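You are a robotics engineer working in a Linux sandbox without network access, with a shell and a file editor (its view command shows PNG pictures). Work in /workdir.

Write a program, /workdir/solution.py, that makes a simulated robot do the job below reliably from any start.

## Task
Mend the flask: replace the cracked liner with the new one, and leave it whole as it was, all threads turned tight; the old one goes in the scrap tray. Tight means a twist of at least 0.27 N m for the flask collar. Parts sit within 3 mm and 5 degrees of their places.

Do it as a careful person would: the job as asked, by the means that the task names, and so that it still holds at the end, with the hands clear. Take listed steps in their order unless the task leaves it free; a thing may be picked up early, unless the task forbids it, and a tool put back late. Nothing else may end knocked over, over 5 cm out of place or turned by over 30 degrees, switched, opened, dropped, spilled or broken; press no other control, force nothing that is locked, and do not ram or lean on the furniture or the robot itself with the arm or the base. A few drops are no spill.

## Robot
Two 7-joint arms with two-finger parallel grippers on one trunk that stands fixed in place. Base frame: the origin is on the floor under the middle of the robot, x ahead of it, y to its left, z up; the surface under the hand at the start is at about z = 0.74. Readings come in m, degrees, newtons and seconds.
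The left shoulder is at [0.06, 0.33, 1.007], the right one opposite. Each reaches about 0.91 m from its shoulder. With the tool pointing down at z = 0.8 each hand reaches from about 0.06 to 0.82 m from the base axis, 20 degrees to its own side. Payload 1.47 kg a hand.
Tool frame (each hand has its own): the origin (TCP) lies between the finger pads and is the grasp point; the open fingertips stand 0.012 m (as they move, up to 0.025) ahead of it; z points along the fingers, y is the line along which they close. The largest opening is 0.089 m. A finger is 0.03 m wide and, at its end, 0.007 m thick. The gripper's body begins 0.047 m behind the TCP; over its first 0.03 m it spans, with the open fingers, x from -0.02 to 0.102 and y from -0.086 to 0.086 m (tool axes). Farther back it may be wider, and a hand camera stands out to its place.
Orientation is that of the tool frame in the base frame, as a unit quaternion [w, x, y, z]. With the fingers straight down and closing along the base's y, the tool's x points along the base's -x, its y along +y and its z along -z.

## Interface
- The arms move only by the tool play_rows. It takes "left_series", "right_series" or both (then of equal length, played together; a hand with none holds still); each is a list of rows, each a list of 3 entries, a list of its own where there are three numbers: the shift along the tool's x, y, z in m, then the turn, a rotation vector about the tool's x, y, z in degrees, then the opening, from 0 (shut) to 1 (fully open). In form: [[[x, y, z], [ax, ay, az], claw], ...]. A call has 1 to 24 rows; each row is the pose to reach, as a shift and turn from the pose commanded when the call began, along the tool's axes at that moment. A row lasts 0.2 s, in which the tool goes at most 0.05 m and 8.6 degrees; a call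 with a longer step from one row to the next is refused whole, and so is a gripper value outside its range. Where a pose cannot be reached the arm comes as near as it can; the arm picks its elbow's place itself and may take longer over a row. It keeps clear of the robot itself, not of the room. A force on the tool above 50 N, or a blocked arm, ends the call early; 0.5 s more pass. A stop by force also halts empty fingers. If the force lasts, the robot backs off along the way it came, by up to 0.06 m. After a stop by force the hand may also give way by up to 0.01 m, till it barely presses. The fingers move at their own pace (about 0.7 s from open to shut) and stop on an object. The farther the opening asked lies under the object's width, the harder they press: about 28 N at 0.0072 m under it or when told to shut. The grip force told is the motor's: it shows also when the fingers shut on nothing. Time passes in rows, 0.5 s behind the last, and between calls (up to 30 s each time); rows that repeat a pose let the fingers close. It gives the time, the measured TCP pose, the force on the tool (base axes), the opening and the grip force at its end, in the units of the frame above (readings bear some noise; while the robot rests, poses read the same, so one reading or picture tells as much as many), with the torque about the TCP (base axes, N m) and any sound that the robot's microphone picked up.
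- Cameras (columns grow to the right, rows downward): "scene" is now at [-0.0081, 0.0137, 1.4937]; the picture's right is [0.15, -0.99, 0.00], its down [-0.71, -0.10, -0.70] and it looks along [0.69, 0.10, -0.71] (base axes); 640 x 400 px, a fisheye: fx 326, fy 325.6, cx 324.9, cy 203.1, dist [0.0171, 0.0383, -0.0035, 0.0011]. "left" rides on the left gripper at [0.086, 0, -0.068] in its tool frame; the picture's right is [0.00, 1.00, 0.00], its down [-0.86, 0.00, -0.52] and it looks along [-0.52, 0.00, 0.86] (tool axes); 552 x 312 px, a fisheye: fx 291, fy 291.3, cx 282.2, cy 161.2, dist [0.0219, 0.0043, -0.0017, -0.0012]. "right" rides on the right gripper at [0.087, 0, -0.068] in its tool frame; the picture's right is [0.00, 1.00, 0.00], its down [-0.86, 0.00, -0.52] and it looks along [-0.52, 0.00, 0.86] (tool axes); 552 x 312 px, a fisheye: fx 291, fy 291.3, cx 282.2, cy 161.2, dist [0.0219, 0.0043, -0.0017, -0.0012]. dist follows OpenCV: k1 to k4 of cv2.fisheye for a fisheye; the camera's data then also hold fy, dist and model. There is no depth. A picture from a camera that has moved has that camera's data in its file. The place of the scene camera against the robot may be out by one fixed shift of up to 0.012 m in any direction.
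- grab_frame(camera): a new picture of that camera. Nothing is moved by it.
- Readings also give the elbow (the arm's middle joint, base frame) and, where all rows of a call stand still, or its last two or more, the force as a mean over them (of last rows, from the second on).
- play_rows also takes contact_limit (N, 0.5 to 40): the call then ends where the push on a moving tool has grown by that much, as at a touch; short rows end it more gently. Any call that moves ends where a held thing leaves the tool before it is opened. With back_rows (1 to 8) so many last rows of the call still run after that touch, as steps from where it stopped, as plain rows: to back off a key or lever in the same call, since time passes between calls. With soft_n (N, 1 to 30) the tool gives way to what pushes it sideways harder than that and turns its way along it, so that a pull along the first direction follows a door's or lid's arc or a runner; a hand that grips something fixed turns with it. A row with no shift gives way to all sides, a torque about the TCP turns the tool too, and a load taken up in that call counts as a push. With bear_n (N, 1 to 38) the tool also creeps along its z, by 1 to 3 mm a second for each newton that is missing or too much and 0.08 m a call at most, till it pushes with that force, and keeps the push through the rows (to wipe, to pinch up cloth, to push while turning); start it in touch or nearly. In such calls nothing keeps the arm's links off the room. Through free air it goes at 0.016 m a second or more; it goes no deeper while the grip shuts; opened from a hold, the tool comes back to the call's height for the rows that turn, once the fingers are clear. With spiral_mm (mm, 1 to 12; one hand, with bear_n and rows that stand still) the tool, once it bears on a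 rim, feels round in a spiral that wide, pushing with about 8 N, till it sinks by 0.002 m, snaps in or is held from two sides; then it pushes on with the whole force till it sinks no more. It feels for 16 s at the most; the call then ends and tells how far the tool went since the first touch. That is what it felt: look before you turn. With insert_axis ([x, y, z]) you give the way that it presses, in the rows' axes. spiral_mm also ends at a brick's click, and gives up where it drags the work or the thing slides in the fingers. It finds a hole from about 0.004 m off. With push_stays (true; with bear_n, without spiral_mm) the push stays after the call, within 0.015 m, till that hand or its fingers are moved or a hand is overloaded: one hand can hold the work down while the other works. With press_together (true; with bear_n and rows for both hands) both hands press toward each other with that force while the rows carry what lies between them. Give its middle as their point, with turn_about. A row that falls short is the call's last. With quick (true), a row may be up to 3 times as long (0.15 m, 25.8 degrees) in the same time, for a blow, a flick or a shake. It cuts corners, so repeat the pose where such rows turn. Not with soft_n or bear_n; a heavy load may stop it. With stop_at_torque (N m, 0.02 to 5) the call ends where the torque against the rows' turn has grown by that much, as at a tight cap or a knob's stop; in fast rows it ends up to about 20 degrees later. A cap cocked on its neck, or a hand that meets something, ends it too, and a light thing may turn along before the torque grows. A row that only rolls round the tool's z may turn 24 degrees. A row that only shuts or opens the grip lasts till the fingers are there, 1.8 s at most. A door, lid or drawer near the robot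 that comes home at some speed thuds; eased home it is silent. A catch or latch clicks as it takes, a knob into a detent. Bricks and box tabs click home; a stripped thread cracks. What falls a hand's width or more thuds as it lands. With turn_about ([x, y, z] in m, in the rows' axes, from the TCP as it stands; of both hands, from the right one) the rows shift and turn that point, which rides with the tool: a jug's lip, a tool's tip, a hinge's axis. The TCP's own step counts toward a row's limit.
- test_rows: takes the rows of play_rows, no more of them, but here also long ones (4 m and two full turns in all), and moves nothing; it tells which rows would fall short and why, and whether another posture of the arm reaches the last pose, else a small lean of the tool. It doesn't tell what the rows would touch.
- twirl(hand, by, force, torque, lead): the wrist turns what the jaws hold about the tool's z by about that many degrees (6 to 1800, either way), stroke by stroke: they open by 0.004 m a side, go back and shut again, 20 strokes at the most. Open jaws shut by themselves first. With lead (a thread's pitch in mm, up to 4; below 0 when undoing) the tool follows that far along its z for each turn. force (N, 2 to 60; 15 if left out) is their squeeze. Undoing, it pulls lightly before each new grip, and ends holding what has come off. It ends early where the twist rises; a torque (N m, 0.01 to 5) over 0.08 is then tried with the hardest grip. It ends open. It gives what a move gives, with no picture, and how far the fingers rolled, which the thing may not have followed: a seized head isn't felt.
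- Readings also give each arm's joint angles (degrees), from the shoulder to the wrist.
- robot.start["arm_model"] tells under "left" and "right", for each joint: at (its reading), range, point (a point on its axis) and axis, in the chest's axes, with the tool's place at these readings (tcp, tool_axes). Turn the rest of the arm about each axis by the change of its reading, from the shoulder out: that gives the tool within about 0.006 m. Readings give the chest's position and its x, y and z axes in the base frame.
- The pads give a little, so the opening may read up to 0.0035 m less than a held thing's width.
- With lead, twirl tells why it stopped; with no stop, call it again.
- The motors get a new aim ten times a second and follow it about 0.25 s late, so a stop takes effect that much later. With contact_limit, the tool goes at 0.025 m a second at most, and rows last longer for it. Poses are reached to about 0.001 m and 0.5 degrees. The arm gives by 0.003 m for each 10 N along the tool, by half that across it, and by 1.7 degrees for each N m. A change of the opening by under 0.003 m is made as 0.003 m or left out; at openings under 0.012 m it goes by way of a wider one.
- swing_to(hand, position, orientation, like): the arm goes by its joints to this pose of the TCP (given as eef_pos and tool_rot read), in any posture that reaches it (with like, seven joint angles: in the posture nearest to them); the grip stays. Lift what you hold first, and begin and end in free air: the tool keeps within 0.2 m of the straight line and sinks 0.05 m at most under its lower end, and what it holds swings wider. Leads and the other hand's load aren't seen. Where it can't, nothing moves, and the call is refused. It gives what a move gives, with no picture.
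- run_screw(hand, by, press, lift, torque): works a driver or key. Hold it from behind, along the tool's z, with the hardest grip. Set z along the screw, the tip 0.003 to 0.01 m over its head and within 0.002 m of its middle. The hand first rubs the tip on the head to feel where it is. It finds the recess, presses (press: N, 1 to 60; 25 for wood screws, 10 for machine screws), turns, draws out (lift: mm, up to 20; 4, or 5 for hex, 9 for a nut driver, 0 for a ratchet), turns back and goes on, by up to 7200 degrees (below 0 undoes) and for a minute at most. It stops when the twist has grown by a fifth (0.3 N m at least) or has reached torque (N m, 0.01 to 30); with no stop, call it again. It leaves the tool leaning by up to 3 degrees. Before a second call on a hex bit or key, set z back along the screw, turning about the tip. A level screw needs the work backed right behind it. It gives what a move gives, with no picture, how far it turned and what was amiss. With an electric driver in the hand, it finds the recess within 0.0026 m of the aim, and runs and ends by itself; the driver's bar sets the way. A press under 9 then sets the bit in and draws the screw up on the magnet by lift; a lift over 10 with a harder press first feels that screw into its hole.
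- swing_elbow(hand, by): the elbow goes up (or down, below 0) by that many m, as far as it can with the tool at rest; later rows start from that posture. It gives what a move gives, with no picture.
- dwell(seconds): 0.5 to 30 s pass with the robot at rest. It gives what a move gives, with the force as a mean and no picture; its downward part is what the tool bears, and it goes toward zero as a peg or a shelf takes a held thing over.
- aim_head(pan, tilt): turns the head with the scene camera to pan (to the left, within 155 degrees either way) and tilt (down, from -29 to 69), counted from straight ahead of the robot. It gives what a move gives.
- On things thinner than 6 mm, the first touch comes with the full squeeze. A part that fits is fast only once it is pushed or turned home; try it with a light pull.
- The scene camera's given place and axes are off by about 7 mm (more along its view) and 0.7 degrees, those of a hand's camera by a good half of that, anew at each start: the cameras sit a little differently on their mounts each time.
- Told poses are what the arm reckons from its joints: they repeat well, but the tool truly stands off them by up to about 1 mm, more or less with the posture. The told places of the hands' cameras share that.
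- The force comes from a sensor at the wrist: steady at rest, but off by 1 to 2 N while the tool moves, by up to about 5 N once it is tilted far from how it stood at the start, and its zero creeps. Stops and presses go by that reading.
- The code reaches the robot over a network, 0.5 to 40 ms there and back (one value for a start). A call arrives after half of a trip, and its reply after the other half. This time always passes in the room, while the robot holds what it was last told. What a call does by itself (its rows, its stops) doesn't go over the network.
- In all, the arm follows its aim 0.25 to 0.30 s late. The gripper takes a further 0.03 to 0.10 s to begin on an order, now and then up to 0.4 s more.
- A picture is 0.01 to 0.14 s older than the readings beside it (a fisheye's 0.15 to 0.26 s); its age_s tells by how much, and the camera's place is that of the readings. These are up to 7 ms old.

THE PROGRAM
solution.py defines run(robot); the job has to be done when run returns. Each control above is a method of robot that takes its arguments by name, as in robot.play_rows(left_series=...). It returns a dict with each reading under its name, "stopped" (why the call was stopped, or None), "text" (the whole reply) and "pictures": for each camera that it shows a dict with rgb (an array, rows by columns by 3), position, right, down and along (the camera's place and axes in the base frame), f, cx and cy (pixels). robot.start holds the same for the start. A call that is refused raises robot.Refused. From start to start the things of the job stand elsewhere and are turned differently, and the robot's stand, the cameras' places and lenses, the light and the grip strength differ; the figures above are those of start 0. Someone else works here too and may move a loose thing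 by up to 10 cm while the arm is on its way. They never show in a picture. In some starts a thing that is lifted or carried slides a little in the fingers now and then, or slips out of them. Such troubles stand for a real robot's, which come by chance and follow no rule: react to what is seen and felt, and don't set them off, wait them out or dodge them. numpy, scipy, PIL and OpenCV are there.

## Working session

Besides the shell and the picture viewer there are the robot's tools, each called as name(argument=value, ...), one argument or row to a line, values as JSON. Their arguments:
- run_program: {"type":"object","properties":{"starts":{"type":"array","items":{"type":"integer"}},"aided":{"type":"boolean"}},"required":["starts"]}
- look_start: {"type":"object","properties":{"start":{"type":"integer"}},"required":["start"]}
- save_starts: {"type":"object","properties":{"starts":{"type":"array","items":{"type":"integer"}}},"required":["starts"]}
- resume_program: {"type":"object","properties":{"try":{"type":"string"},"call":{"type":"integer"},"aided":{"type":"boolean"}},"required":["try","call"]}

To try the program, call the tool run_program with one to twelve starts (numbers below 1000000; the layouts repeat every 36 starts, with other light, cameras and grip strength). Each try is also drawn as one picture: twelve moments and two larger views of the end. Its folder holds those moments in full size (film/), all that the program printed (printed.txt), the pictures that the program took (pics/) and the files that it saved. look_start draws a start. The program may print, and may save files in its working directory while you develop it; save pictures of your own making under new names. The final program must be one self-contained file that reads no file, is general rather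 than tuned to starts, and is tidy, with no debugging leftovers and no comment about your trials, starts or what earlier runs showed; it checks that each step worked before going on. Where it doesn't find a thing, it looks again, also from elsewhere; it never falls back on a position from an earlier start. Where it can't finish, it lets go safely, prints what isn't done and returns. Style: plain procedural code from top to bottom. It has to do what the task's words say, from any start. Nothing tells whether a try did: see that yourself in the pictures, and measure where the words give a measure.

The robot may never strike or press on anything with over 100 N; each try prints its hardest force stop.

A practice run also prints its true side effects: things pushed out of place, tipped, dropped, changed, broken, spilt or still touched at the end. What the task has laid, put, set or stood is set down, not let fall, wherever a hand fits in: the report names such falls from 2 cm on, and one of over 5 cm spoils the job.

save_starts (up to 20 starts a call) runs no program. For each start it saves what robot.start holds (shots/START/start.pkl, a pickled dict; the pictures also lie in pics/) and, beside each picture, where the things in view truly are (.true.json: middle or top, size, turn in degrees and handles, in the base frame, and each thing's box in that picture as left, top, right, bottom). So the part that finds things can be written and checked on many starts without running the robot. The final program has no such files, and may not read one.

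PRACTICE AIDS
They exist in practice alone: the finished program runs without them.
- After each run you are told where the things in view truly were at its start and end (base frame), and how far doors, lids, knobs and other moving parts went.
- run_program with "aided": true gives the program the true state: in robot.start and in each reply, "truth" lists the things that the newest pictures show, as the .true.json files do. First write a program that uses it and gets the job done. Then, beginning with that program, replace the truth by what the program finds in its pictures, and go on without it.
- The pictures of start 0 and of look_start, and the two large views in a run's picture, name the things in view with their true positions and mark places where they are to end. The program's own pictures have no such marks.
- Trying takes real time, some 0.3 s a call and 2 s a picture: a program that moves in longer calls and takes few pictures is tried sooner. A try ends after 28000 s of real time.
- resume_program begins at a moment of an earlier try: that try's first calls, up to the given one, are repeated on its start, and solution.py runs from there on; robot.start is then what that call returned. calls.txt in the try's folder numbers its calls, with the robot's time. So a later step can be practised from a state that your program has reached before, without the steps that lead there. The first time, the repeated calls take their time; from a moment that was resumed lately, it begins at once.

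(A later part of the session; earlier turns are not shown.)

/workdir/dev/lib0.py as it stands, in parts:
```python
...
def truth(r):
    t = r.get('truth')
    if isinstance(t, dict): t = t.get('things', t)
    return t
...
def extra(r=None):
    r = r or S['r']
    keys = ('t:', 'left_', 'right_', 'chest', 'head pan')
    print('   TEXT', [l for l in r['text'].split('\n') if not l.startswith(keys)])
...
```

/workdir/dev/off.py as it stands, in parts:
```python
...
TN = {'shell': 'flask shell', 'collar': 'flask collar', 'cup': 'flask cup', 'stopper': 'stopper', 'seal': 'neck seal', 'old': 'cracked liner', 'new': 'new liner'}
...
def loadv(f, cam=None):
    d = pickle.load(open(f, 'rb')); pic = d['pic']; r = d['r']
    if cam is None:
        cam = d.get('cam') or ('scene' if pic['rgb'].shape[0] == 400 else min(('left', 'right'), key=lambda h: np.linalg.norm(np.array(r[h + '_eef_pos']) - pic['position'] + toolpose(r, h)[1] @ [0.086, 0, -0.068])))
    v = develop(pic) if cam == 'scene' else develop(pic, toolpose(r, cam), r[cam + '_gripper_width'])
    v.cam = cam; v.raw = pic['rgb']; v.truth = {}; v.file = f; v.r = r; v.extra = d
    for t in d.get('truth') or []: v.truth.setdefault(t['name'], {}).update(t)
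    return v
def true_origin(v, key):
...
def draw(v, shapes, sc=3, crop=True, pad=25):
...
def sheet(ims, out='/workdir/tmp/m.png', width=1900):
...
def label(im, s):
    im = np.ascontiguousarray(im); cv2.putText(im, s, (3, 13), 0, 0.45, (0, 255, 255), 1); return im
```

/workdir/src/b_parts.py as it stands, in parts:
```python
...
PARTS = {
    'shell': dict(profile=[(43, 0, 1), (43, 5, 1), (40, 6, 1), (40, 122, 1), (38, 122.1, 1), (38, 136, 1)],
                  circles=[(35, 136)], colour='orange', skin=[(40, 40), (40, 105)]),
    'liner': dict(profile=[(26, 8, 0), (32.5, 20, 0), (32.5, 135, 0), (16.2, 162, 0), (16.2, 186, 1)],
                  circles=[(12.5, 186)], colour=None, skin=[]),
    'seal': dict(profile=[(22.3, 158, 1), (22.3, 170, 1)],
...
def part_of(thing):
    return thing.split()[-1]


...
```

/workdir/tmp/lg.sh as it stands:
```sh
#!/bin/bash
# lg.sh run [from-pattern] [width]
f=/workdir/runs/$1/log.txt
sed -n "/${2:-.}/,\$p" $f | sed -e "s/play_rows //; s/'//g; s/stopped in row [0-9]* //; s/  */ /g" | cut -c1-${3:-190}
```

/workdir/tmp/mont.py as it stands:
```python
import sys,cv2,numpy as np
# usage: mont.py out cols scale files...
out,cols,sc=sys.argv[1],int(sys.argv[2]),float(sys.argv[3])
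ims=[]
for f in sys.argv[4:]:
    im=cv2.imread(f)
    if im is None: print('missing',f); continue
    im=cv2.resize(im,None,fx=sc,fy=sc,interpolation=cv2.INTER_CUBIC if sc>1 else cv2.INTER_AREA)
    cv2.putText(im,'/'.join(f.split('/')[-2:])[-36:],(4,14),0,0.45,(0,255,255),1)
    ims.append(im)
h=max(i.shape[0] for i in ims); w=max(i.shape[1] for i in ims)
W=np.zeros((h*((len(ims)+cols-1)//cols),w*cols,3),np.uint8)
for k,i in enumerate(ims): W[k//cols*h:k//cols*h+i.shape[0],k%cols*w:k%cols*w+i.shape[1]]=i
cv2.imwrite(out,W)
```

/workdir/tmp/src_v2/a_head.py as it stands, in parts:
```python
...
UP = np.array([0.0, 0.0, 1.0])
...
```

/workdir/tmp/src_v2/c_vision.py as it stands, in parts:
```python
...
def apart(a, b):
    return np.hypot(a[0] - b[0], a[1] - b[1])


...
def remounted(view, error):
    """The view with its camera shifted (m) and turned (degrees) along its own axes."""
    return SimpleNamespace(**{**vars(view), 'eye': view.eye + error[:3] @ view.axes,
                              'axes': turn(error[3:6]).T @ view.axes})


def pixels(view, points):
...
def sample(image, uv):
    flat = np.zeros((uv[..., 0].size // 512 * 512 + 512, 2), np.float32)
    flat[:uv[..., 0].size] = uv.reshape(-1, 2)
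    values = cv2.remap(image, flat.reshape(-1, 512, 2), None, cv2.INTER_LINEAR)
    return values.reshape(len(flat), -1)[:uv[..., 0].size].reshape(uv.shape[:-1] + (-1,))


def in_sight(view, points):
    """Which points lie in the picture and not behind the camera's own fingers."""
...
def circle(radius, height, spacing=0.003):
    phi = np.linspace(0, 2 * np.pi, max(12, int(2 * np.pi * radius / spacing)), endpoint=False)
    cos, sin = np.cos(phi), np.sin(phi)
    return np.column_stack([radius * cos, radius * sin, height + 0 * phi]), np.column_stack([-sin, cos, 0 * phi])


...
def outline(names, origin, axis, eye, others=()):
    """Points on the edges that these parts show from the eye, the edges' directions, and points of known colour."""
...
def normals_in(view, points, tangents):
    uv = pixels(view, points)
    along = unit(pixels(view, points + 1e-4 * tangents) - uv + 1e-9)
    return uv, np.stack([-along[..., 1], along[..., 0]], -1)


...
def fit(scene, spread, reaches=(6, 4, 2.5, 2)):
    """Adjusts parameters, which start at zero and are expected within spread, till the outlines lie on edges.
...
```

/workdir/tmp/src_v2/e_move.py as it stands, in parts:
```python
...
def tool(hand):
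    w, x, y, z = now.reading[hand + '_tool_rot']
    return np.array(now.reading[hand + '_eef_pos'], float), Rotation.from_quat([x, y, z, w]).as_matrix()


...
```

View /workdir/tmp/m.png

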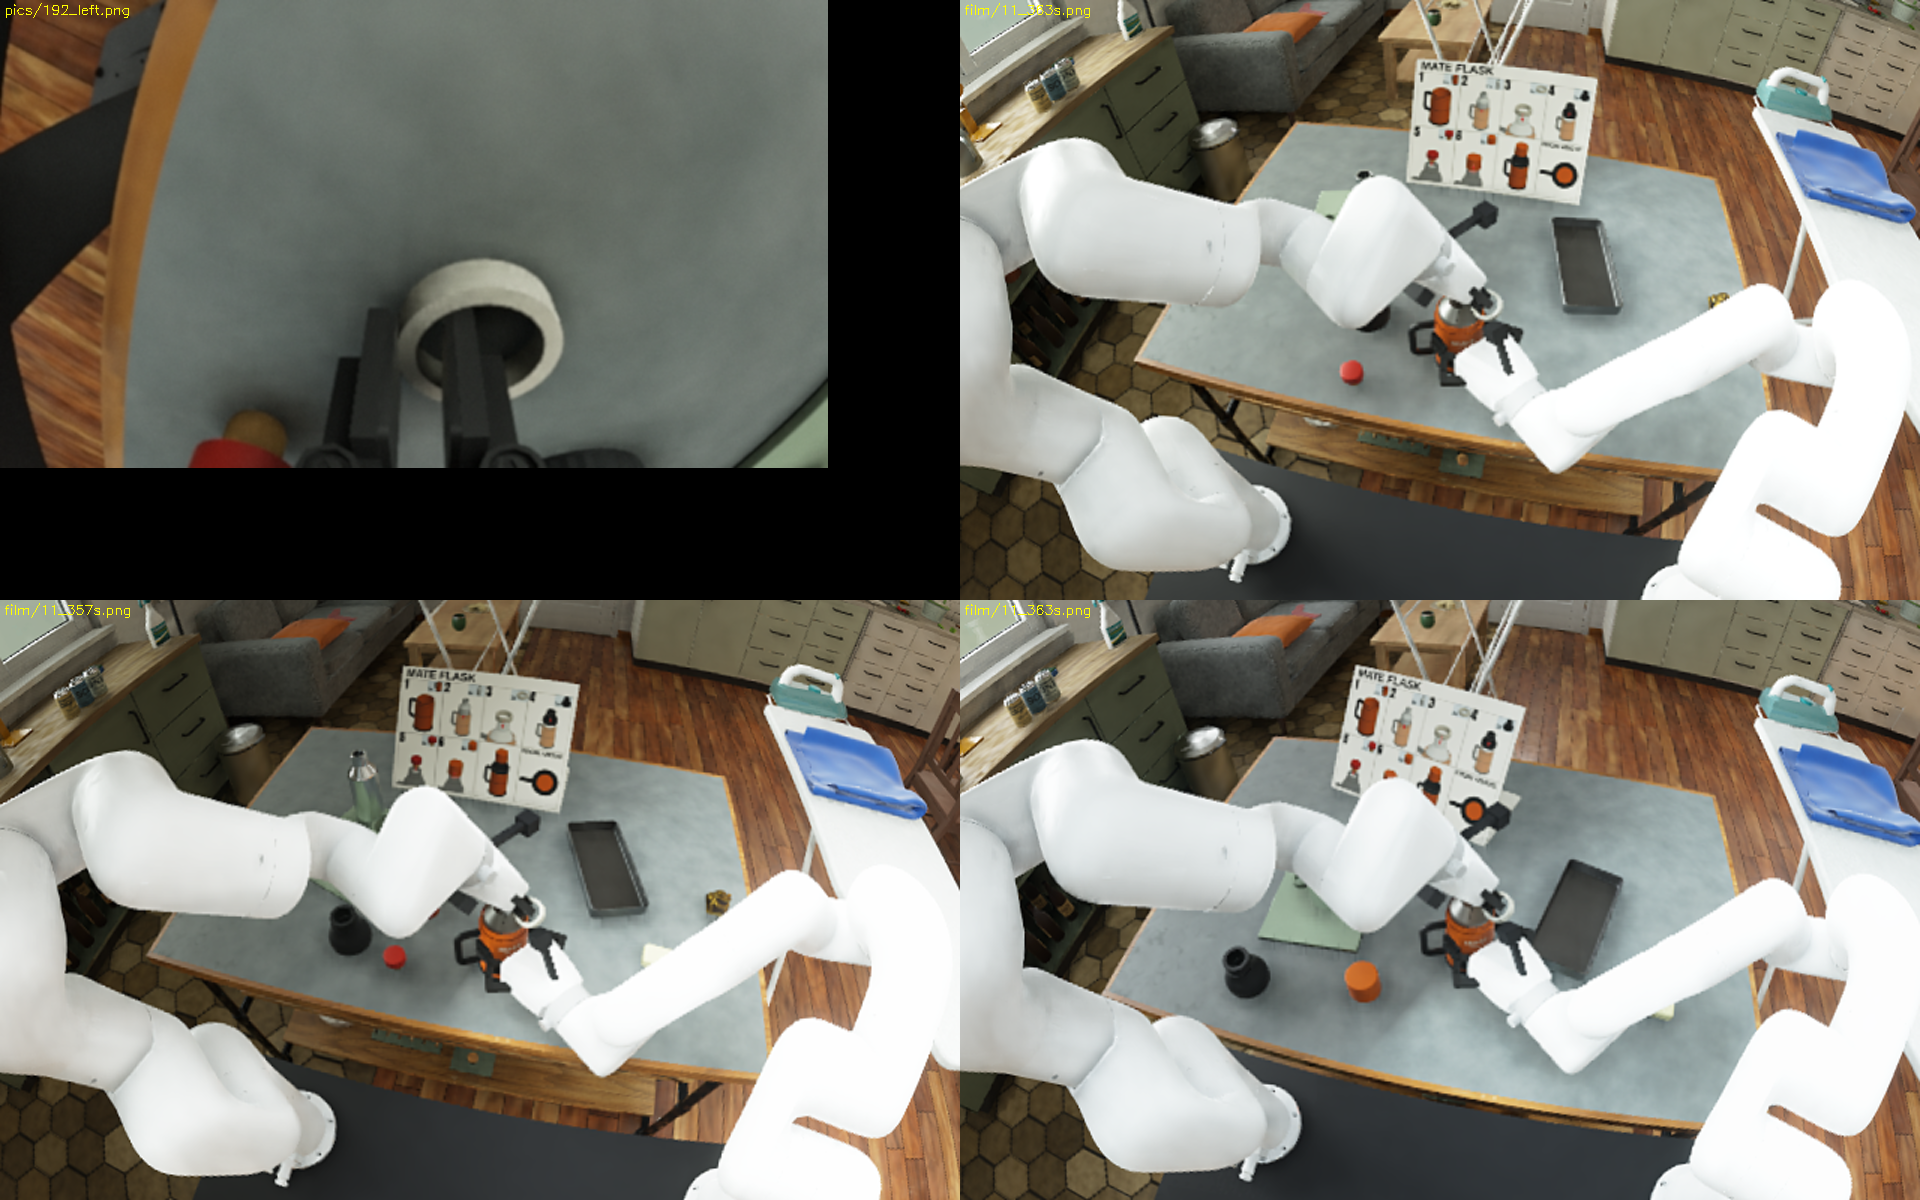

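```bash
cd /workdir; for s in 4 6 10; do echo "--- $s"; tmp/lg.sh 042_start$s "calibrate_left" 230 | grep -v search | tail -12; tail -8 runs/042_start$s/calls.txt | tr '\n' ';'; echo; done
```

```text
--- 4
 384 #184 == put_on new liner
 397 #194 close_on True 0.0328 28.6 [-14. 46. 0. 67. -0. 37. 0.] [0.5, -1.1, -1.1]
 406 #200 held v31 new liner kept 0.64 [ 0.8 0.3 -0. -0. ] slid 0.75 [ 1.4 0.9 -2.1 -0.2] SLID err [ 1.8 -1.5 -2.4] tilt 1
 413 #203 touch [move, shift_by] [0.3875, 0.1201, 0.9318]
 419 #203 lower_in True [-0.2 0.1 -2.1]
 426 #208 touch [shift_by, press_top] [0.3889, 0.119, 0.9519]
 429 #208 press_top 0.7 [0.3, -0.8, -0.4]
 432 #212 see_top v32 [liner] shift [ 0.1 -0.5 0. ] err [ 0.3 -1.2 -0. ] tilt 0
 433 #214 placed new liner err [ 0.2 -0.7 -0. ] tilt 0 [0.748, 0.926]
 433 #214 == put_on seal
 446 #224 close_on True 0.0104 27.2 [ -0. 26. -1. 116. 1. 37. -12.] [0.1, -0.5, -0.7]
 448 #226 [move, rise_to, go_over] [heard: thud, (left hand): the held thing left the tool; the commanded pose is now the measured one] L [0.5814, 0.3427, 1.013] w 0.0 R [0.3858, 0.117, 0.8201]
219 440.9 s dwell;220 440.9 s grab_frame;221 442.1 s play_rows;222 442.9 s play_rows;223 445.4 s play_rows;224 446.4 s play_rows;225 447.8 s play_rows;226 449.7 s play_rows;
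--- 6
 277 #114 == stand collar [0.372 0.384 0.618]
 285 #119 held v22 collar kept 0.56 [ 0.2 -0.1 -0. -0. ] slid 0.70 [-0.1 0.1 -1.9 -0.5] SLID err [ 0.4 -0.7 -1. ] tilt 1
 287 #121 touch [shift_by, stand] [0.3722, 0.3842, 0.8224]
 290 #123 held v23 collar kept 0.69 [ 0.3 0.1 -0. -0. ] slid 0.69 [ 0.2 0.1 -0.2 -0.1] err [ 0.2 0.4 -0.7] tilt 1
 293 #125 q [ -8. -23. -1. 155. -1. 49. 141.]
 293 #125 == take_seal_off
 311 #137 see_top v24 [liner] shift [-0.2 -0.2 0. ] err [ 0.3 -0.4 -0. ] tilt 0
 314 #140 touch [take_seal_off, run] [0.4286, 0.0892, 0.9516]
 322 #145 look v25 L [0.4289, 0.0894, 0.952] 0.0105 [0.7, 1.2, 0.4] R [0.4097, 0.0683, 0.9301] 0.0449 [-0.4, -1.5, -1.9] [0.418, 0.078, 0.923] 0 [0.418, 0.078, 0.837] 0
 334 #152 shell 0.0799 229 [-33. 78. 59. 142. 148. 65. 122.]
 334 #152 == stand seal [0.484 0.408 0.582]
 335 #154 [move, travel, go_over] [heard: thud, (left hand): the held thing left the tool; the commanded pose is now the measured one] L [0.4626, 0.2844, 1.0138] w 0.0 R [0.416, 0.0759, 0.8207]
147 324.1 s play_rows;148 326.0 s play_rows;149 327.0 s play_rows;150 328.3 s play_rows;151 332.7 s play_rows;152 334.4 s play_rows;153 335.4 s play_rows;154 337.3 s play_rows;
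--- 10
 72 #43 == calibrate_left
 98 #61 mount [ 1.6 -3. 7.4] [-0.35 0.19 -0.06] [0.4271 0.1586 0.74 ] err [0.1 0.6 0. ] tilt 0
 98 #61 == take_off cup
 109 #67 close_on True 0.0564 27.9 [ 25. -11. -0. 132. 0. 60. -102.] [0.0, 0.3, -0.1]
 113 #69 == stand cup [0.58 0.272 0.564]
 118 #73 [move, stand, take_off] [heard: thud, (left hand): the held thing left the tool; the commanded pose is now the measured one] L [0.58, 0.2724, 0.9207] w 0.0 R [0.4268, 0.1582, 0.8198]
66 107.7 s play_rows;67 109.4 s play_rows;68 111.2 s play_rows;69 112.8 s play_rows;70 113.5 s play_rows;71 115.9 s play_rows;72 118.5 s play_rows;73 120.0 s play_rows;
```

```bash
cd /workdir; python3 tmp/mont.py tmp/m.png 3 1 runs/042_start4/film/11_*.png runs/042_start6/film/11_*.png runs/042_start10/film/11_*.png runs/042_start4/film/10_*.png runs/042_start6/film/10_*.png runs/042_start10/film/10_*.png; grep -h "SLID" runs/042_start*/log.txt | grep -v collar | cut -c1-170 | head -40
```

```text
  359 #177    held v28 old liner kept 0.57 [ 1.  -0.8 -0.  -0. ] slid 0.67 [ 0.9 -0.4 -0.1  0.4] SLID err [ 0.6  0.2 -0.3] tilt 0
  365 #181    held v29 old liner kept 0.48 [ 0.1 -1.1 -0.  -0. ] slid 0.62 [ -3.9  -1.   -6.2 -10.6] SLID err [-16.9  -6.2  -5.2] tilt 0
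  388 #199    held v31 new liner kept 0.57 [0.6 0.3 0.  0. ] slid 0.66 [ 2.4 -0.5 -3.1  0.4] SLID err [ 0.4 -1.2 -3.4] tilt 1
  156 #95    held v19 stopper kept 0.61 [ 0.4 -0.3 -0.   0. ] slid 0.75 [ -0.6  -0.   -2.6 -12.3] SLID err [-0.2  2.  -2.3] tilt 0
  161 #99    held v20 stopper kept 0.72 [ 1.3 -0.1 -0.   0. ] slid 0.80 [-0.7  0.3 -2.   0.7] SLID err [ 0.2  1.3 -4.7] tilt 12
  345 #161    held v27 seal kept 0.75 [-0.4  0.2 -0.  -0. ] slid 0.87 [-2.  -0.3 -2.4  1. ] SLID err [-0.2 -1.1 -0.8] tilt 0
  159 #95    held v19 stopper kept 0.22 [ 2.6  0.1 -0.   0. ] slid 0.75 [  3.7   1.1  -8.3 -15.1] SLID err [-0.5 -0.3 -0.6] tilt 0
  379 #182    held v29 old liner kept 0.49 [ 0.2  1.2 -0.   0. ] slid 0.59 [ 4.4  0.7  9.3 -8.2] SLID err [-4.9 -1.6  9.7] tilt 1
  162 #96    held v19 stopper kept 0.17 [-0.7 -0.9 -0.   0. ] slid 0.79 [-0.3 -1.1 -5.6  0. ] SLID err [ 0.5 -0.8 -0.8] tilt 0
  406 #200    held v31 new liner kept 0.64 [ 0.8  0.3 -0.  -0. ] slid 0.75 [ 1.4  0.9 -2.1 -0.2] SLID err [ 1.8 -1.5 -2.4] tilt 1
  366 #177    held v28 old liner kept 0.60 [-0.1 -0.6 -0.  -0. ] slid 0.73 [ 0.6 -0.3 -0.2 -1.4] SLID err [ 0.  -1.   0.2] tilt 0
  129 #75    held v17 cup kept 0.67 [-0.2 -0.8 -0.  -0. ] slid 0.94 [-1.2  1.7 -1.5  1. ] SLID err [ 0.6 -0.1 -1. ] tilt 0
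```

View /workdir/tmp/m.png

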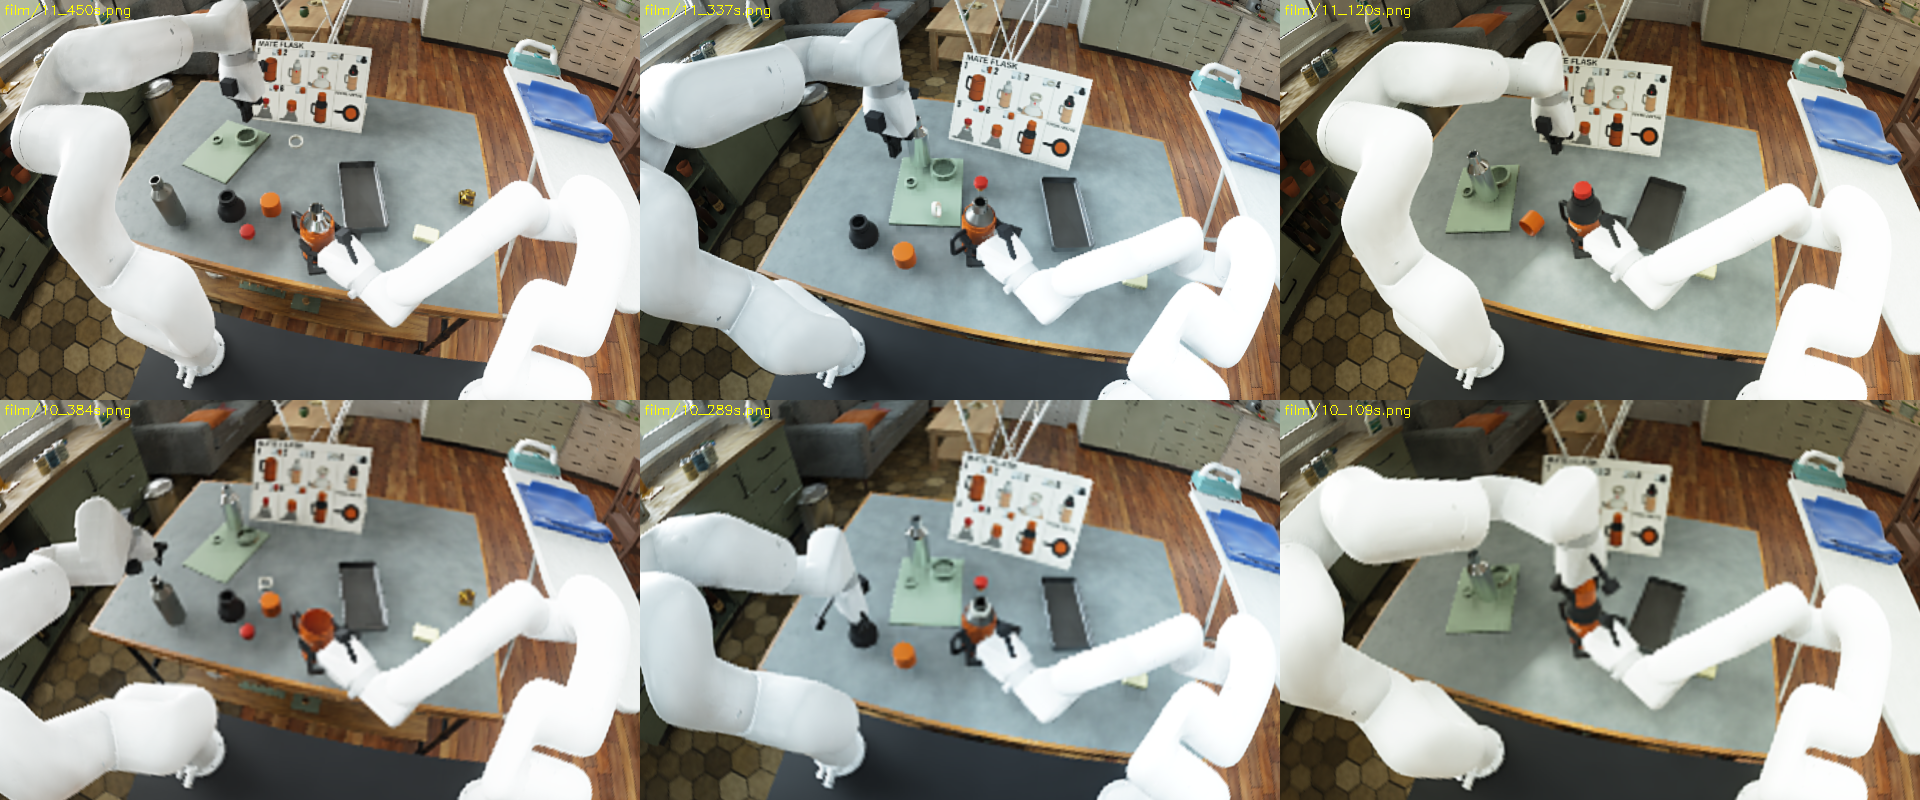

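```bash
cd /workdir; for s in 0 1 3 4 5 6 7 8 9 11 12; do echo -n "$s: "; grep -h "look v25" runs/042_start$s/log.txt | sed -e 's/.*L \[[^]]*\] \([0-9.]*\) .*R \[[^]]*\] \([0-9.]*\) .*/L \1 R \2/' | tr '\n' ' '; grep -A12 "put_on seal" runs/042_start$s/log.txt | grep close_on | cut -c1-45; echo; done | grep -v '^$'; grep -h "search" runs/042_start*/log.txt | grep -E " 0.1[35] " | head; cat tmp/ov.py; grep -h "held v.*liner" runs/042_start*/log.txt | cut -c14-150
```

```text
0: L 0.0119 R 0.0444   427 #223    close_on True 0.0112 27.9 [-12.
  463 #251    close_on True 0.0486 28.2 [-15.
1: L 0.0123 R 0.0431 
3: L 0.0125 R 0.0437 
4: L 0.0116 R 0.0444   446 #224    close_on True 0.0104 27.2 [ -0.
5: L 0.0128 R 0.0428 
6: L 0.0105 R 0.0449 
7: L 0.012 R 0.044   438 #224    close_on True 0.0116 27.7 [-21.
  475 #252    close_on True 0.0488 28.1 [-17.
8: L 0.0108 R 0.0444   432 #223    close_on True 0.0104 27.9 [ 12.
  469 #251    close_on True 0.0472 27.7 [-28.
9: L 0.0109 R 0.0445   442 #223    close_on True 0.0109 27.7 [-23.
  480 #251    close_on True 0.0484 27.4 [-29.
11: L 0.0127 R 0.0429 
12: L 0.0113 R 0.0444   435 #224    close_on True 0.0124 27.3 [  8.
  469 #251    close_on True 0.0488 28.1 [  1.
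   73 #41    search v10 cup 1 0.005 [0.4388 0.0794 0.74  ] score 0.13 err [2.8 1.4 0. ] tilt 0
# ov.py scale run:n[:thing] ... : overlay outlines, fitted near the true pose, on saved views
exec(open('/workdir/dev/off.py').read())
ims = []
for spec in sys.argv[2:]:
    run, n, *th = spec.split(':')
    v = loadv(glob.glob('/workdir/runs/%s*' % run)[0] + '/v%03d.pkl' % int(n)); st = v.extra['state']
    if v.cam != 'scene': v = remounted(v, st['mount'][v.cam]); p, R = v.tool
    ax = UP
    if th: names = [part_of({'old': 'liner', 'new': 'liner'}.get(th[0], th[0]))]; o = true_origin(v, th[0])
    elif st['held'] and v.cam == 'left':
        h = st['held']; names = [part_of(h['thing'])]; o = p + R @ h['origin']; ax = R @ h['axis']
    else:
        names = st['stack'] or WHOLE; o = true_origin(v, 'shell')
        if o is None: o = st['flask']
    x = fit(lambda d: [(v, names, o + d, ax, ())], [0.002, 0.002, 1e-5], (4, 3, 2))
    sh = outline(names, o + x, ax, v.eye)
    ims.append(label(draw(v, [sh], int(sys.argv[1]), pad=8), '%s %s %.2f' % (spec, np.round(x * 1000, 1), match(v, sh)[0])))
sheet(ims)
 held v28 old liner kept 0.57 [ 1.  -0.8 -0.  -0. ] slid 0.67 [ 0.9 -0.4 -0.1  0.4] SLID err [ 0.6  0.2 -0.3] tilt 0
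 held v29 old liner kept 0.48 [ 0.1 -1.1 -0.  -0. ] slid 0.62 [ -3.9  -1.   -6.2 -10.6] SLID err [-16.9  -6.2  -5.2] tilt 0
 held v31 new liner kept 0.57 [0.6 0.3 0.  0. ] slid 0.66 [ 2.4 -0.5 -3.1  0.4] SLID err [ 0.4 -1.2 -3.4] tilt 1
 held v28 old liner kept 0.61 [ 1.4 -0.7 -0.  -0. ] slid 0.59 [ 1.  -0.5 -1.3  0.3]  err [1.2 0.9 0.1] tilt 0
 held v29 old liner kept 0.59 [-0.5 -0.5 -0.  -0. ] slid 0.66 [-1.2 -0.5 -2.   0.2]  err [ 1.8  1.  -0.2] tilt 0
 held v31 new liner kept 0.63 [-0.2  0.7 -0.  -0. ] slid 0.67 [-0.9  0.7 -2.4  0.3]  err [ 1.4 -1.9  0.2] tilt 0
 held v28 old liner kept 0.67 [ 1.8  0.7 -0.   0. ] slid 0.66 [ 0.5  0.2 -4.2  0.9]  err [ 1.4  0.6 -0.3] tilt 1
 held v29 old liner kept 0.49 [ 0.2  1.2 -0.   0. ] slid 0.59 [ 4.4  0.7  9.3 -8.2] SLID err [-4.9 -1.6  9.7] tilt 1
 held v28 old liner kept 0.63 [ 1.3  0.6 -0.   0. ] slid 0.68 [ 0.8  0.4 -2.   0.3]  err [ 2.7  0.8 -0.3] tilt 0
 held v29 old liner kept 0.69 [ 0.   0.2 -0.   0. ] slid 0.74 [-0.6  0.2 -2.   0.3]  err [2.5 1.2 0. ] tilt 0
 held v31 new liner kept 0.64 [ 0.8  0.3 -0.  -0. ] slid 0.75 [ 1.4  0.9 -2.1 -0.2] SLID err [ 1.8 -1.5 -2.4] tilt 1
 held v28 old liner kept 0.67 [ 2.  -0.9  0.   0. ] slid 0.71 [ 1.4 -0.9 -1.4  0.4]  err [ 1.6 -1.3 -0.2] tilt 0
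 held v29 old liner kept 0.68 [-0.  -1.2  0.   0. ] slid 0.70 [-0.8 -1.3 -1.5  0.6]  err [ 2.1 -1.  -0.1] tilt 0
 held v31 new liner kept 0.65 [ 1.3 -0.1 -0.  -0. ] slid 0.70 [ 0.1 -0.4 -2.7  0.3]  err [ 0.9 -1.2 -0.4] tilt 0
 held v28 old liner kept 0.60 [-0.1 -0.6 -0.  -0. ] slid 0.73 [ 0.6 -0.3 -0.2 -1.4] SLID err [ 0.  -1.   0.2] tilt 0
 held v29 old liner kept 0.74 [ 0.1 -0.3 -0.  -0. ] slid 0.75 [-0.  -0.4 -0.4 -0. ]  err [ 0.1 -0.7 -0.4] tilt 1
 held v31 new liner kept 0.68 [1.5 0.2 0.  0. ] slid 0.72 [ 1.3  0.8 -1.5  0.5]  err [-0.7 -1.5 -0.3] tilt 1
 held v28 old liner kept 0.71 [ 1.1  1.  -0.  -0. ] slid 0.77 [ 0.8  0.9 -1.7  0.1]  err [-0.1 -0.2 -0.1] tilt 0
 held v29 old liner kept 0.59 [ 0.   0.4 -0.  -0. ] slid 0.62 [-0.9  0.6 -2.1  0. ]  err [ 0.2  0.5 -0.3] tilt 0
 held v31 new liner kept 0.70 [ 0.8  0.8 -0.  -0. ] slid 0.74 [-0.   0.7 -2.2  0.4]  err [-0.8 -0.  -0.1] tilt 1
```

```bash
cd /workdir; cat > tmp/hv.py <<'EOF'
# hv.py scale run:n ... : held part at its TRUE place drawn on the picture
exec(open('/workdir/dev/off.py').read())
ims = []
for spec in sys.argv[2:]:
    run, n = spec.split(':')
    v = loadv('/workdir/runs/%s/v%03d.pkl' % (run, int(n))); st = v.extra['state']
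    v = remounted(v, st['mount'][v.cam]); p, R = v.tool
    h = st['held']; names = [part_of(h['thing'])]; o = p + R @ h['origin']; ax = R @ h['axis']
    sh = outline(names, o, ax, v.eye)
    a = draw(v, [sh], int(sys.argv[1]), pad=12); 
    uv = pixels(v, sh[0])[in_sight(v, sh[0])]; sc = int(sys.argv[1]); lo = np.maximum(uv.min(0) - 12, 0) * sc; hi = (uv.max(0) + 12) * sc
    b = cv2.resize(v.raw[:, :, ::-1], None, fx=sc, fy=sc, interpolation=cv2.INTER_CUBIC)[int(lo[1]):int(hi[1]), int(lo[0]):int(hi[0])]
    ims += [label(a, spec), b]
sheet(ims)
EOF
python3 tmp/hv.py 3 042_start0:28 042_start0:29 042_start0:31 042_start3:29 042_start7:31 042_start9:31
```

```text
(no output)
```

View /workdir/tmp/m.png

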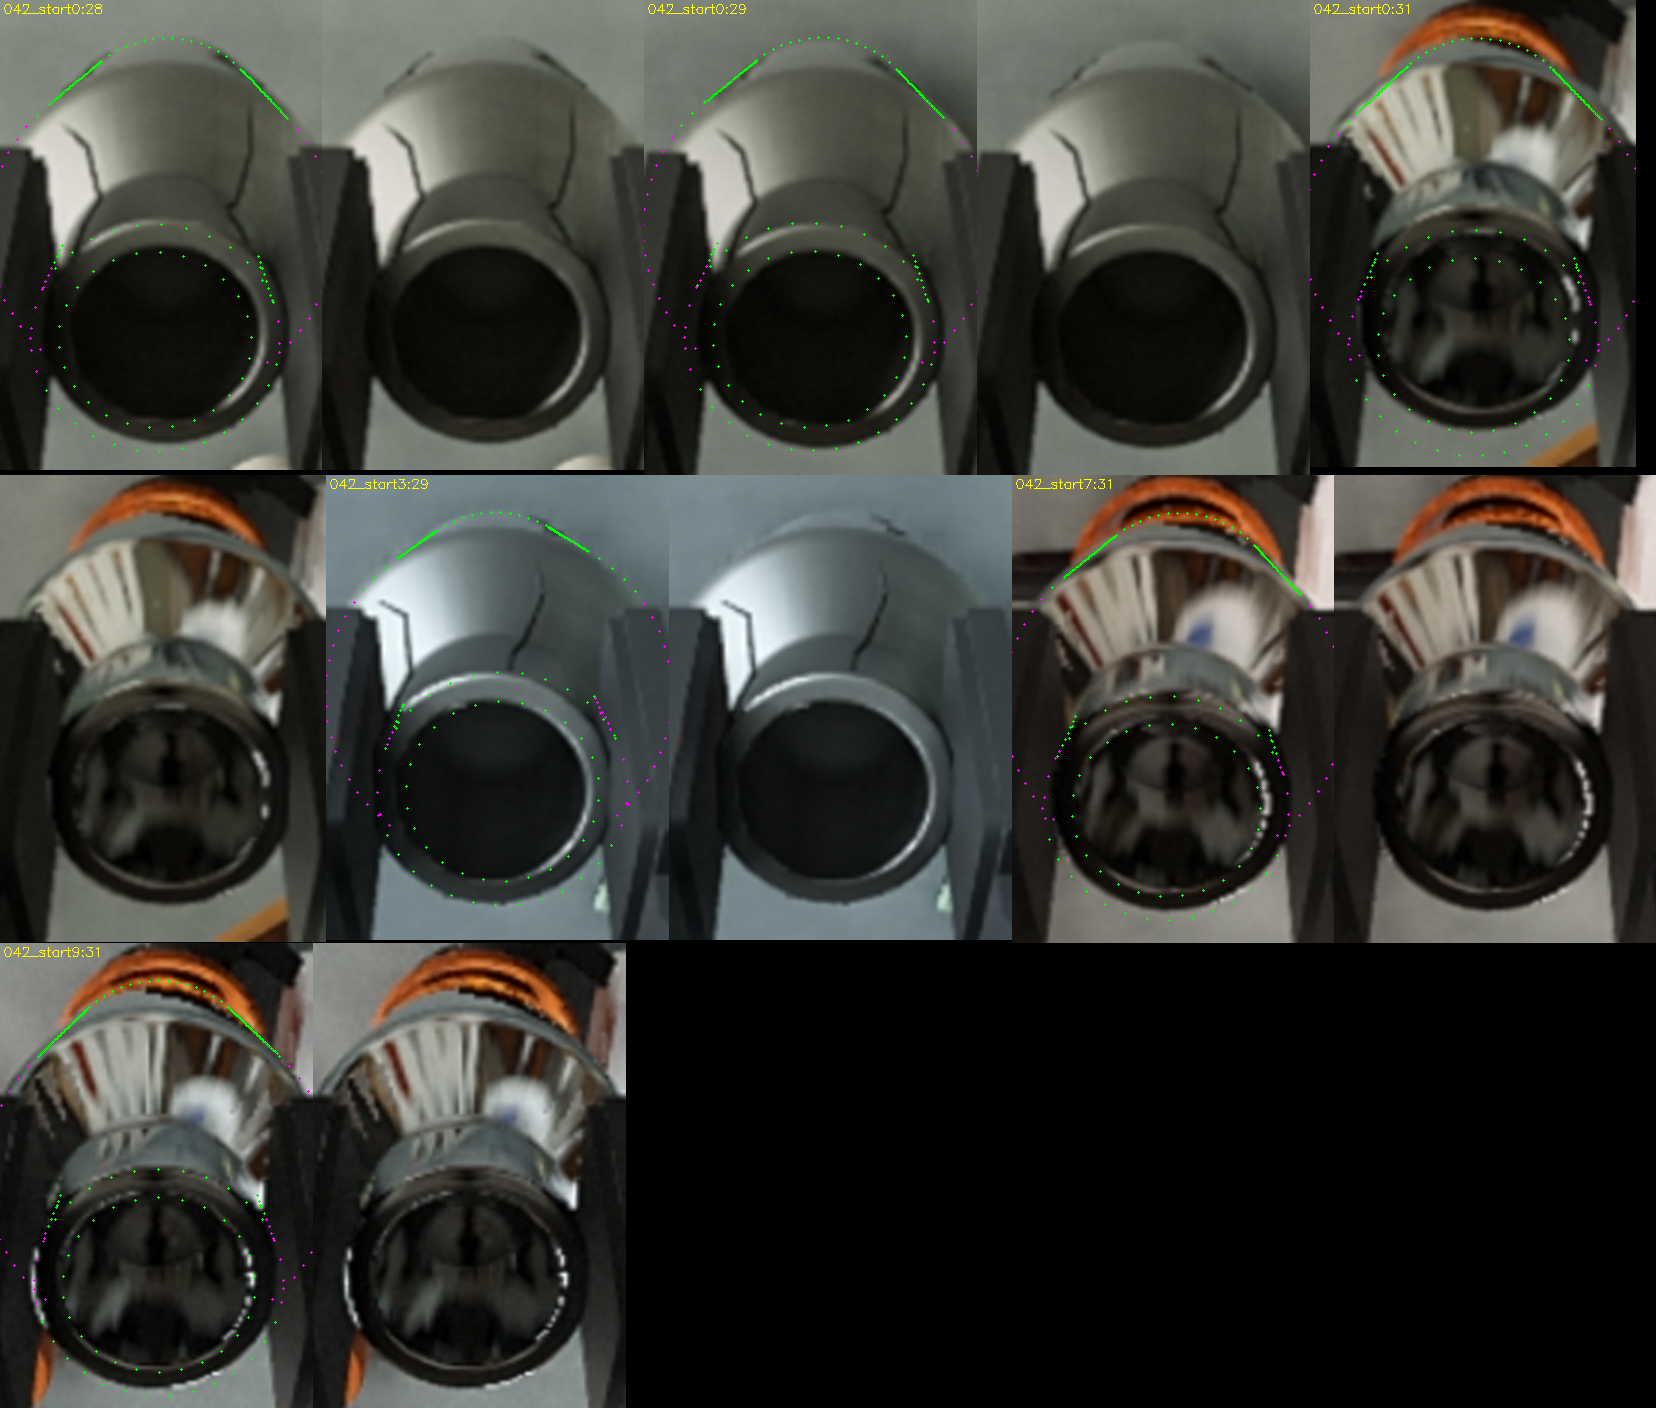

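```bash
cd /workdir; nproc; cat > tmp/prof.py <<'EOF'
# prof.py part : radial edge-energy map (r,h) for circles of a part, over close views with truth
exec(open('/workdir/dev/off.py').read())
key = sys.argv[1]; name = {'old': 'liner', 'new': 'liner'}.get(key, key)
views = []
for f in sorted(glob.glob('/workdir/runs/042_start*/v*.pkl')):
    v = loadv(f); st = v.extra['state']
    if v.cam != 'left' or not st['mount']['left'].any(): continue
    o = true_origin(v, key)
    if o is None or v.truth[TN[key]].get('tilt', 0) > 1: continue
    held = st['held'] and part_of(st['held']['thing']) == name
    v = remounted(v, st['mount']['left'])
    if apart(o, v.tool[0]) > 0.03 or (st['held'] and not held): continue
    if st['stack'] and name in st['stack'][:-1] and apart(o, st['flask']) < 0.02: continue
    x = fit(lambda d: [(v, [name], o + [*d, 0], UP, ())], [0.002, 0.002], (4, 3, 2))
    views.append((v, o + [*x, 0], bool(held)))
print(len(views), sum(v[2] for v in views))
pr = np.array(PARTS[name]['profile'])
rs = np.arange(max(pr[:, 0].min() - 8, 4), pr[:, 0].max() + 4, 0.25); hs = np.arange(pr[0, 1] - 4, pr[-1, 1] + 5, 0.5)
ims = []
for grp in (True, False):
    acc = np.zeros((len(hs), len(rs))); cnt = acc + 1e-6
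    for v, o, held in views:
        if held != grp: continue
        phi = np.linspace(0, 2 * np.pi, 48, endpoint=False)
        ring = np.column_stack([np.cos(phi), np.sin(phi), 0 * phi]); tan = np.column_stack([-ring[:, 1], ring[:, 0], 0 * phi])
        P = o + rs[None, :, None, None] / 1000 * ring + hs[:, None, None, None] / 1000 * UP
        uv, n = normals_in(v, P, tan)
        g = sample(v.grain, uv); a = g[..., 0] * (n[..., 0] ** 2 - n[..., 1] ** 2) + g[..., 1] * 2 * n[..., 0] * n[..., 1]
        t = sample(v.tensor, uv); e = np.sqrt(np.maximum(t[..., 0] * n[..., 0] ** 2 + 2 * t[..., 1] * n[..., 0] * n[..., 1] + t[..., 2] * n[..., 1] ** 2, 0))
        ok = in_sight(v, P)
        acc += (np.maximum(a, 0) * np.log1p(e) * ok).sum(-1); cnt += ok.sum(-1)
    m = acc / np.maximum(cnt, 0.2 * cnt.max())
    sc = 4 if len(hs) < 200 else 2
    im = cv2.applyColorMap(np.uint8(np.clip(m / m.max(), 0, 1) ** 1.5 * 255), cv2.COLORMAP_JET)[::-1]
    im = np.ascontiguousarray(cv2.resize(im, None, fx=3, fy=sc, interpolation=cv2.INTER_NEAREST))
    px = lambda r, h: (int((r - rs[0]) / .25 * 3 + 1), int((hs[-1] - h) / .5 * sc + sc / 2))
    for a, b in zip(pr[:-1], pr[1:]): cv2.line(im, px(*a[:2]), px(*b[:2]), (255, 255, 255), 1)
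    for c in PARTS[name]['circles']: cv2.circle(im, px(*c), 3, (255, 255, 255), 1)
    ims.append(label(im, key + (' held' if grp else ' standing')))
    pk = (m == ndimage.maximum_filter(m, (13, 7))) & (m > 0.45 * m.max())
    print(key, grp, sorted([(round(m[i, j], 2), rs[j], hs[i]) for i, j in zip(*np.nonzero(pk))], reverse=True)[:7])
sheet(ims, '/workdir/tmp/prof_%s.png' % key)
EOF
for p in old new collar stopper cup seal; do python3 tmp/prof.py $p 2>&1 | sed 's/np.float64//g' & done; wait; python3 - <<'EOF'
exec(open('/workdir/dev/off.py').read())
sheet([cv2.imread('/workdir/tmp/prof_%s.png' % k) for k in 'old new collar stopper cup seal'.split()])
EOF
```

```text
2
54 25
seal True [((3.09), (17.3), (170.0)), ((2.71), (22.05), (169.5)), ((2.02), (22.8), (159.0)), ((1.8), (20.8), (155.0)), ((1.7), (26.05), (164.5)), ((1.66), (19.8), (173.5)), ((1.45), (19.8), (166.0))]
seal False [((2.19), (22.3), (170.5)), ((2.13), (17.3), (169.5)), ((1.63), (18.8), (174.5)), ((1.24), (23.3), (161.5)), ((1.01), (19.8), (165.0))]
/workdir/tmp/prof.py:34: RuntimeWarning: invalid value encountered in divide
  im = cv2.applyColorMap(np.uint8(np.clip(m / m.max(), 0, 1) ** 1.5 * 255), cv2.COLORMAP_JET)[::-1]
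/workdir/tmp/prof.py:34: RuntimeWarning: invalid value encountered in cast
  im = cv2.applyColorMap(np.uint8(np.clip(m / m.max(), 0, 1) ** 1.5 * 255), cv2.COLORMAP_JET)[::-1]
20 20
stopper True [((1.88), (18.25), (210.5)), ((1.79), (19.25), (194.0)), ((1.72), (16.75), (212.0)), ((1.37), (23.25), (206.5)), ((1.28), (10.75), (175.5))]
stopper False []
/workdir/tmp/prof.py:34: RuntimeWarning: invalid value encountered in divide
  im = cv2.applyColorMap(np.uint8(np.clip(m / m.max(), 0, 1) ** 1.5 * 255), cv2.COLORMAP_JET)[::-1]
/workdir/tmp/prof.py:34: RuntimeWarning: invalid value encountered in cast
  im = cv2.applyColorMap(np.uint8(np.clip(m / m.max(), 0, 1) ** 1.5 * 255), cv2.COLORMAP_JET)[::-1]
22 22
cup True [((1.93), (26.25), (221.5)), ((1.8), (28.25), (176.0)), ((1.17), (30.75), (225.5))]
cup False []
/workdir/tmp/prof.py:34: RuntimeWarning: invalid value encountered in divide
  im = cv2.applyColorMap(np.uint8(np.clip(m / m.max(), 0, 1) ** 1.5 * 255), cv2.COLORMAP_JET)[::-1]
/workdir/tmp/prof.py:34: RuntimeWarning: invalid value encountered in cast
  im = cv2.applyColorMap(np.uint8(np.clip(m / m.max(), 0, 1) ** 1.5 * 255), cv2.COLORMAP_JET)[::-1]
14 14
old True [((2.11), (15.95), (185.5)), ((2.01), (12.45), (185.0)), ((1.87), (32.7), (147.5)), ((1.87), (19.95), (177.0)), ((1.85), (32.7), (153.5)), ((1.83), (13.45), (190.0)), ((1.73), (14.7), (180.0))]
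old False []
24 6
new True [((2.2), (31.95), (154.5)), ((2.0), (19.7), (177.0)), ((1.98), (15.95), (185.0)), ((1.95), (16.95), (183.0)), ((1.87), (13.7), (189.5)), ((1.8), (34.7), (149.0)), ((1.69), (33.2), (111.5))]
new False [((3.03), (12.2), (185.5)), ((2.58), (14.95), (186.5)), ((2.37), (31.7), (137.5)), ((2.1), (33.7), (131.5)), ((1.91), (8.2), (149.5)), ((1.62), (30.7), (118.0)), ((1.5), (34.2), (111.0))]
43 27
collar True [((1.95), (23.75), (193.5)), ((1.89), (31.25), (187.5)), ((1.84), (29.5), (189.0)), ((1.56), (19.5), (197.0)), ((1.48), (40.75), (140.5)), ((1.4), (41.75), (127.0)), ((1.39), (17.0), (193.5))]
collar False [((3.13), (17.0), (194.0)), ((2.78), (24.0), (193.5)), ((1.8), (41.0), (140.5)), ((1.72), (26.25), (181.5)), ((1.69), (21.5), (187.5)), ((1.59), (42.5), (134.0)), ((1.56), (19.75), (198.5))]
```

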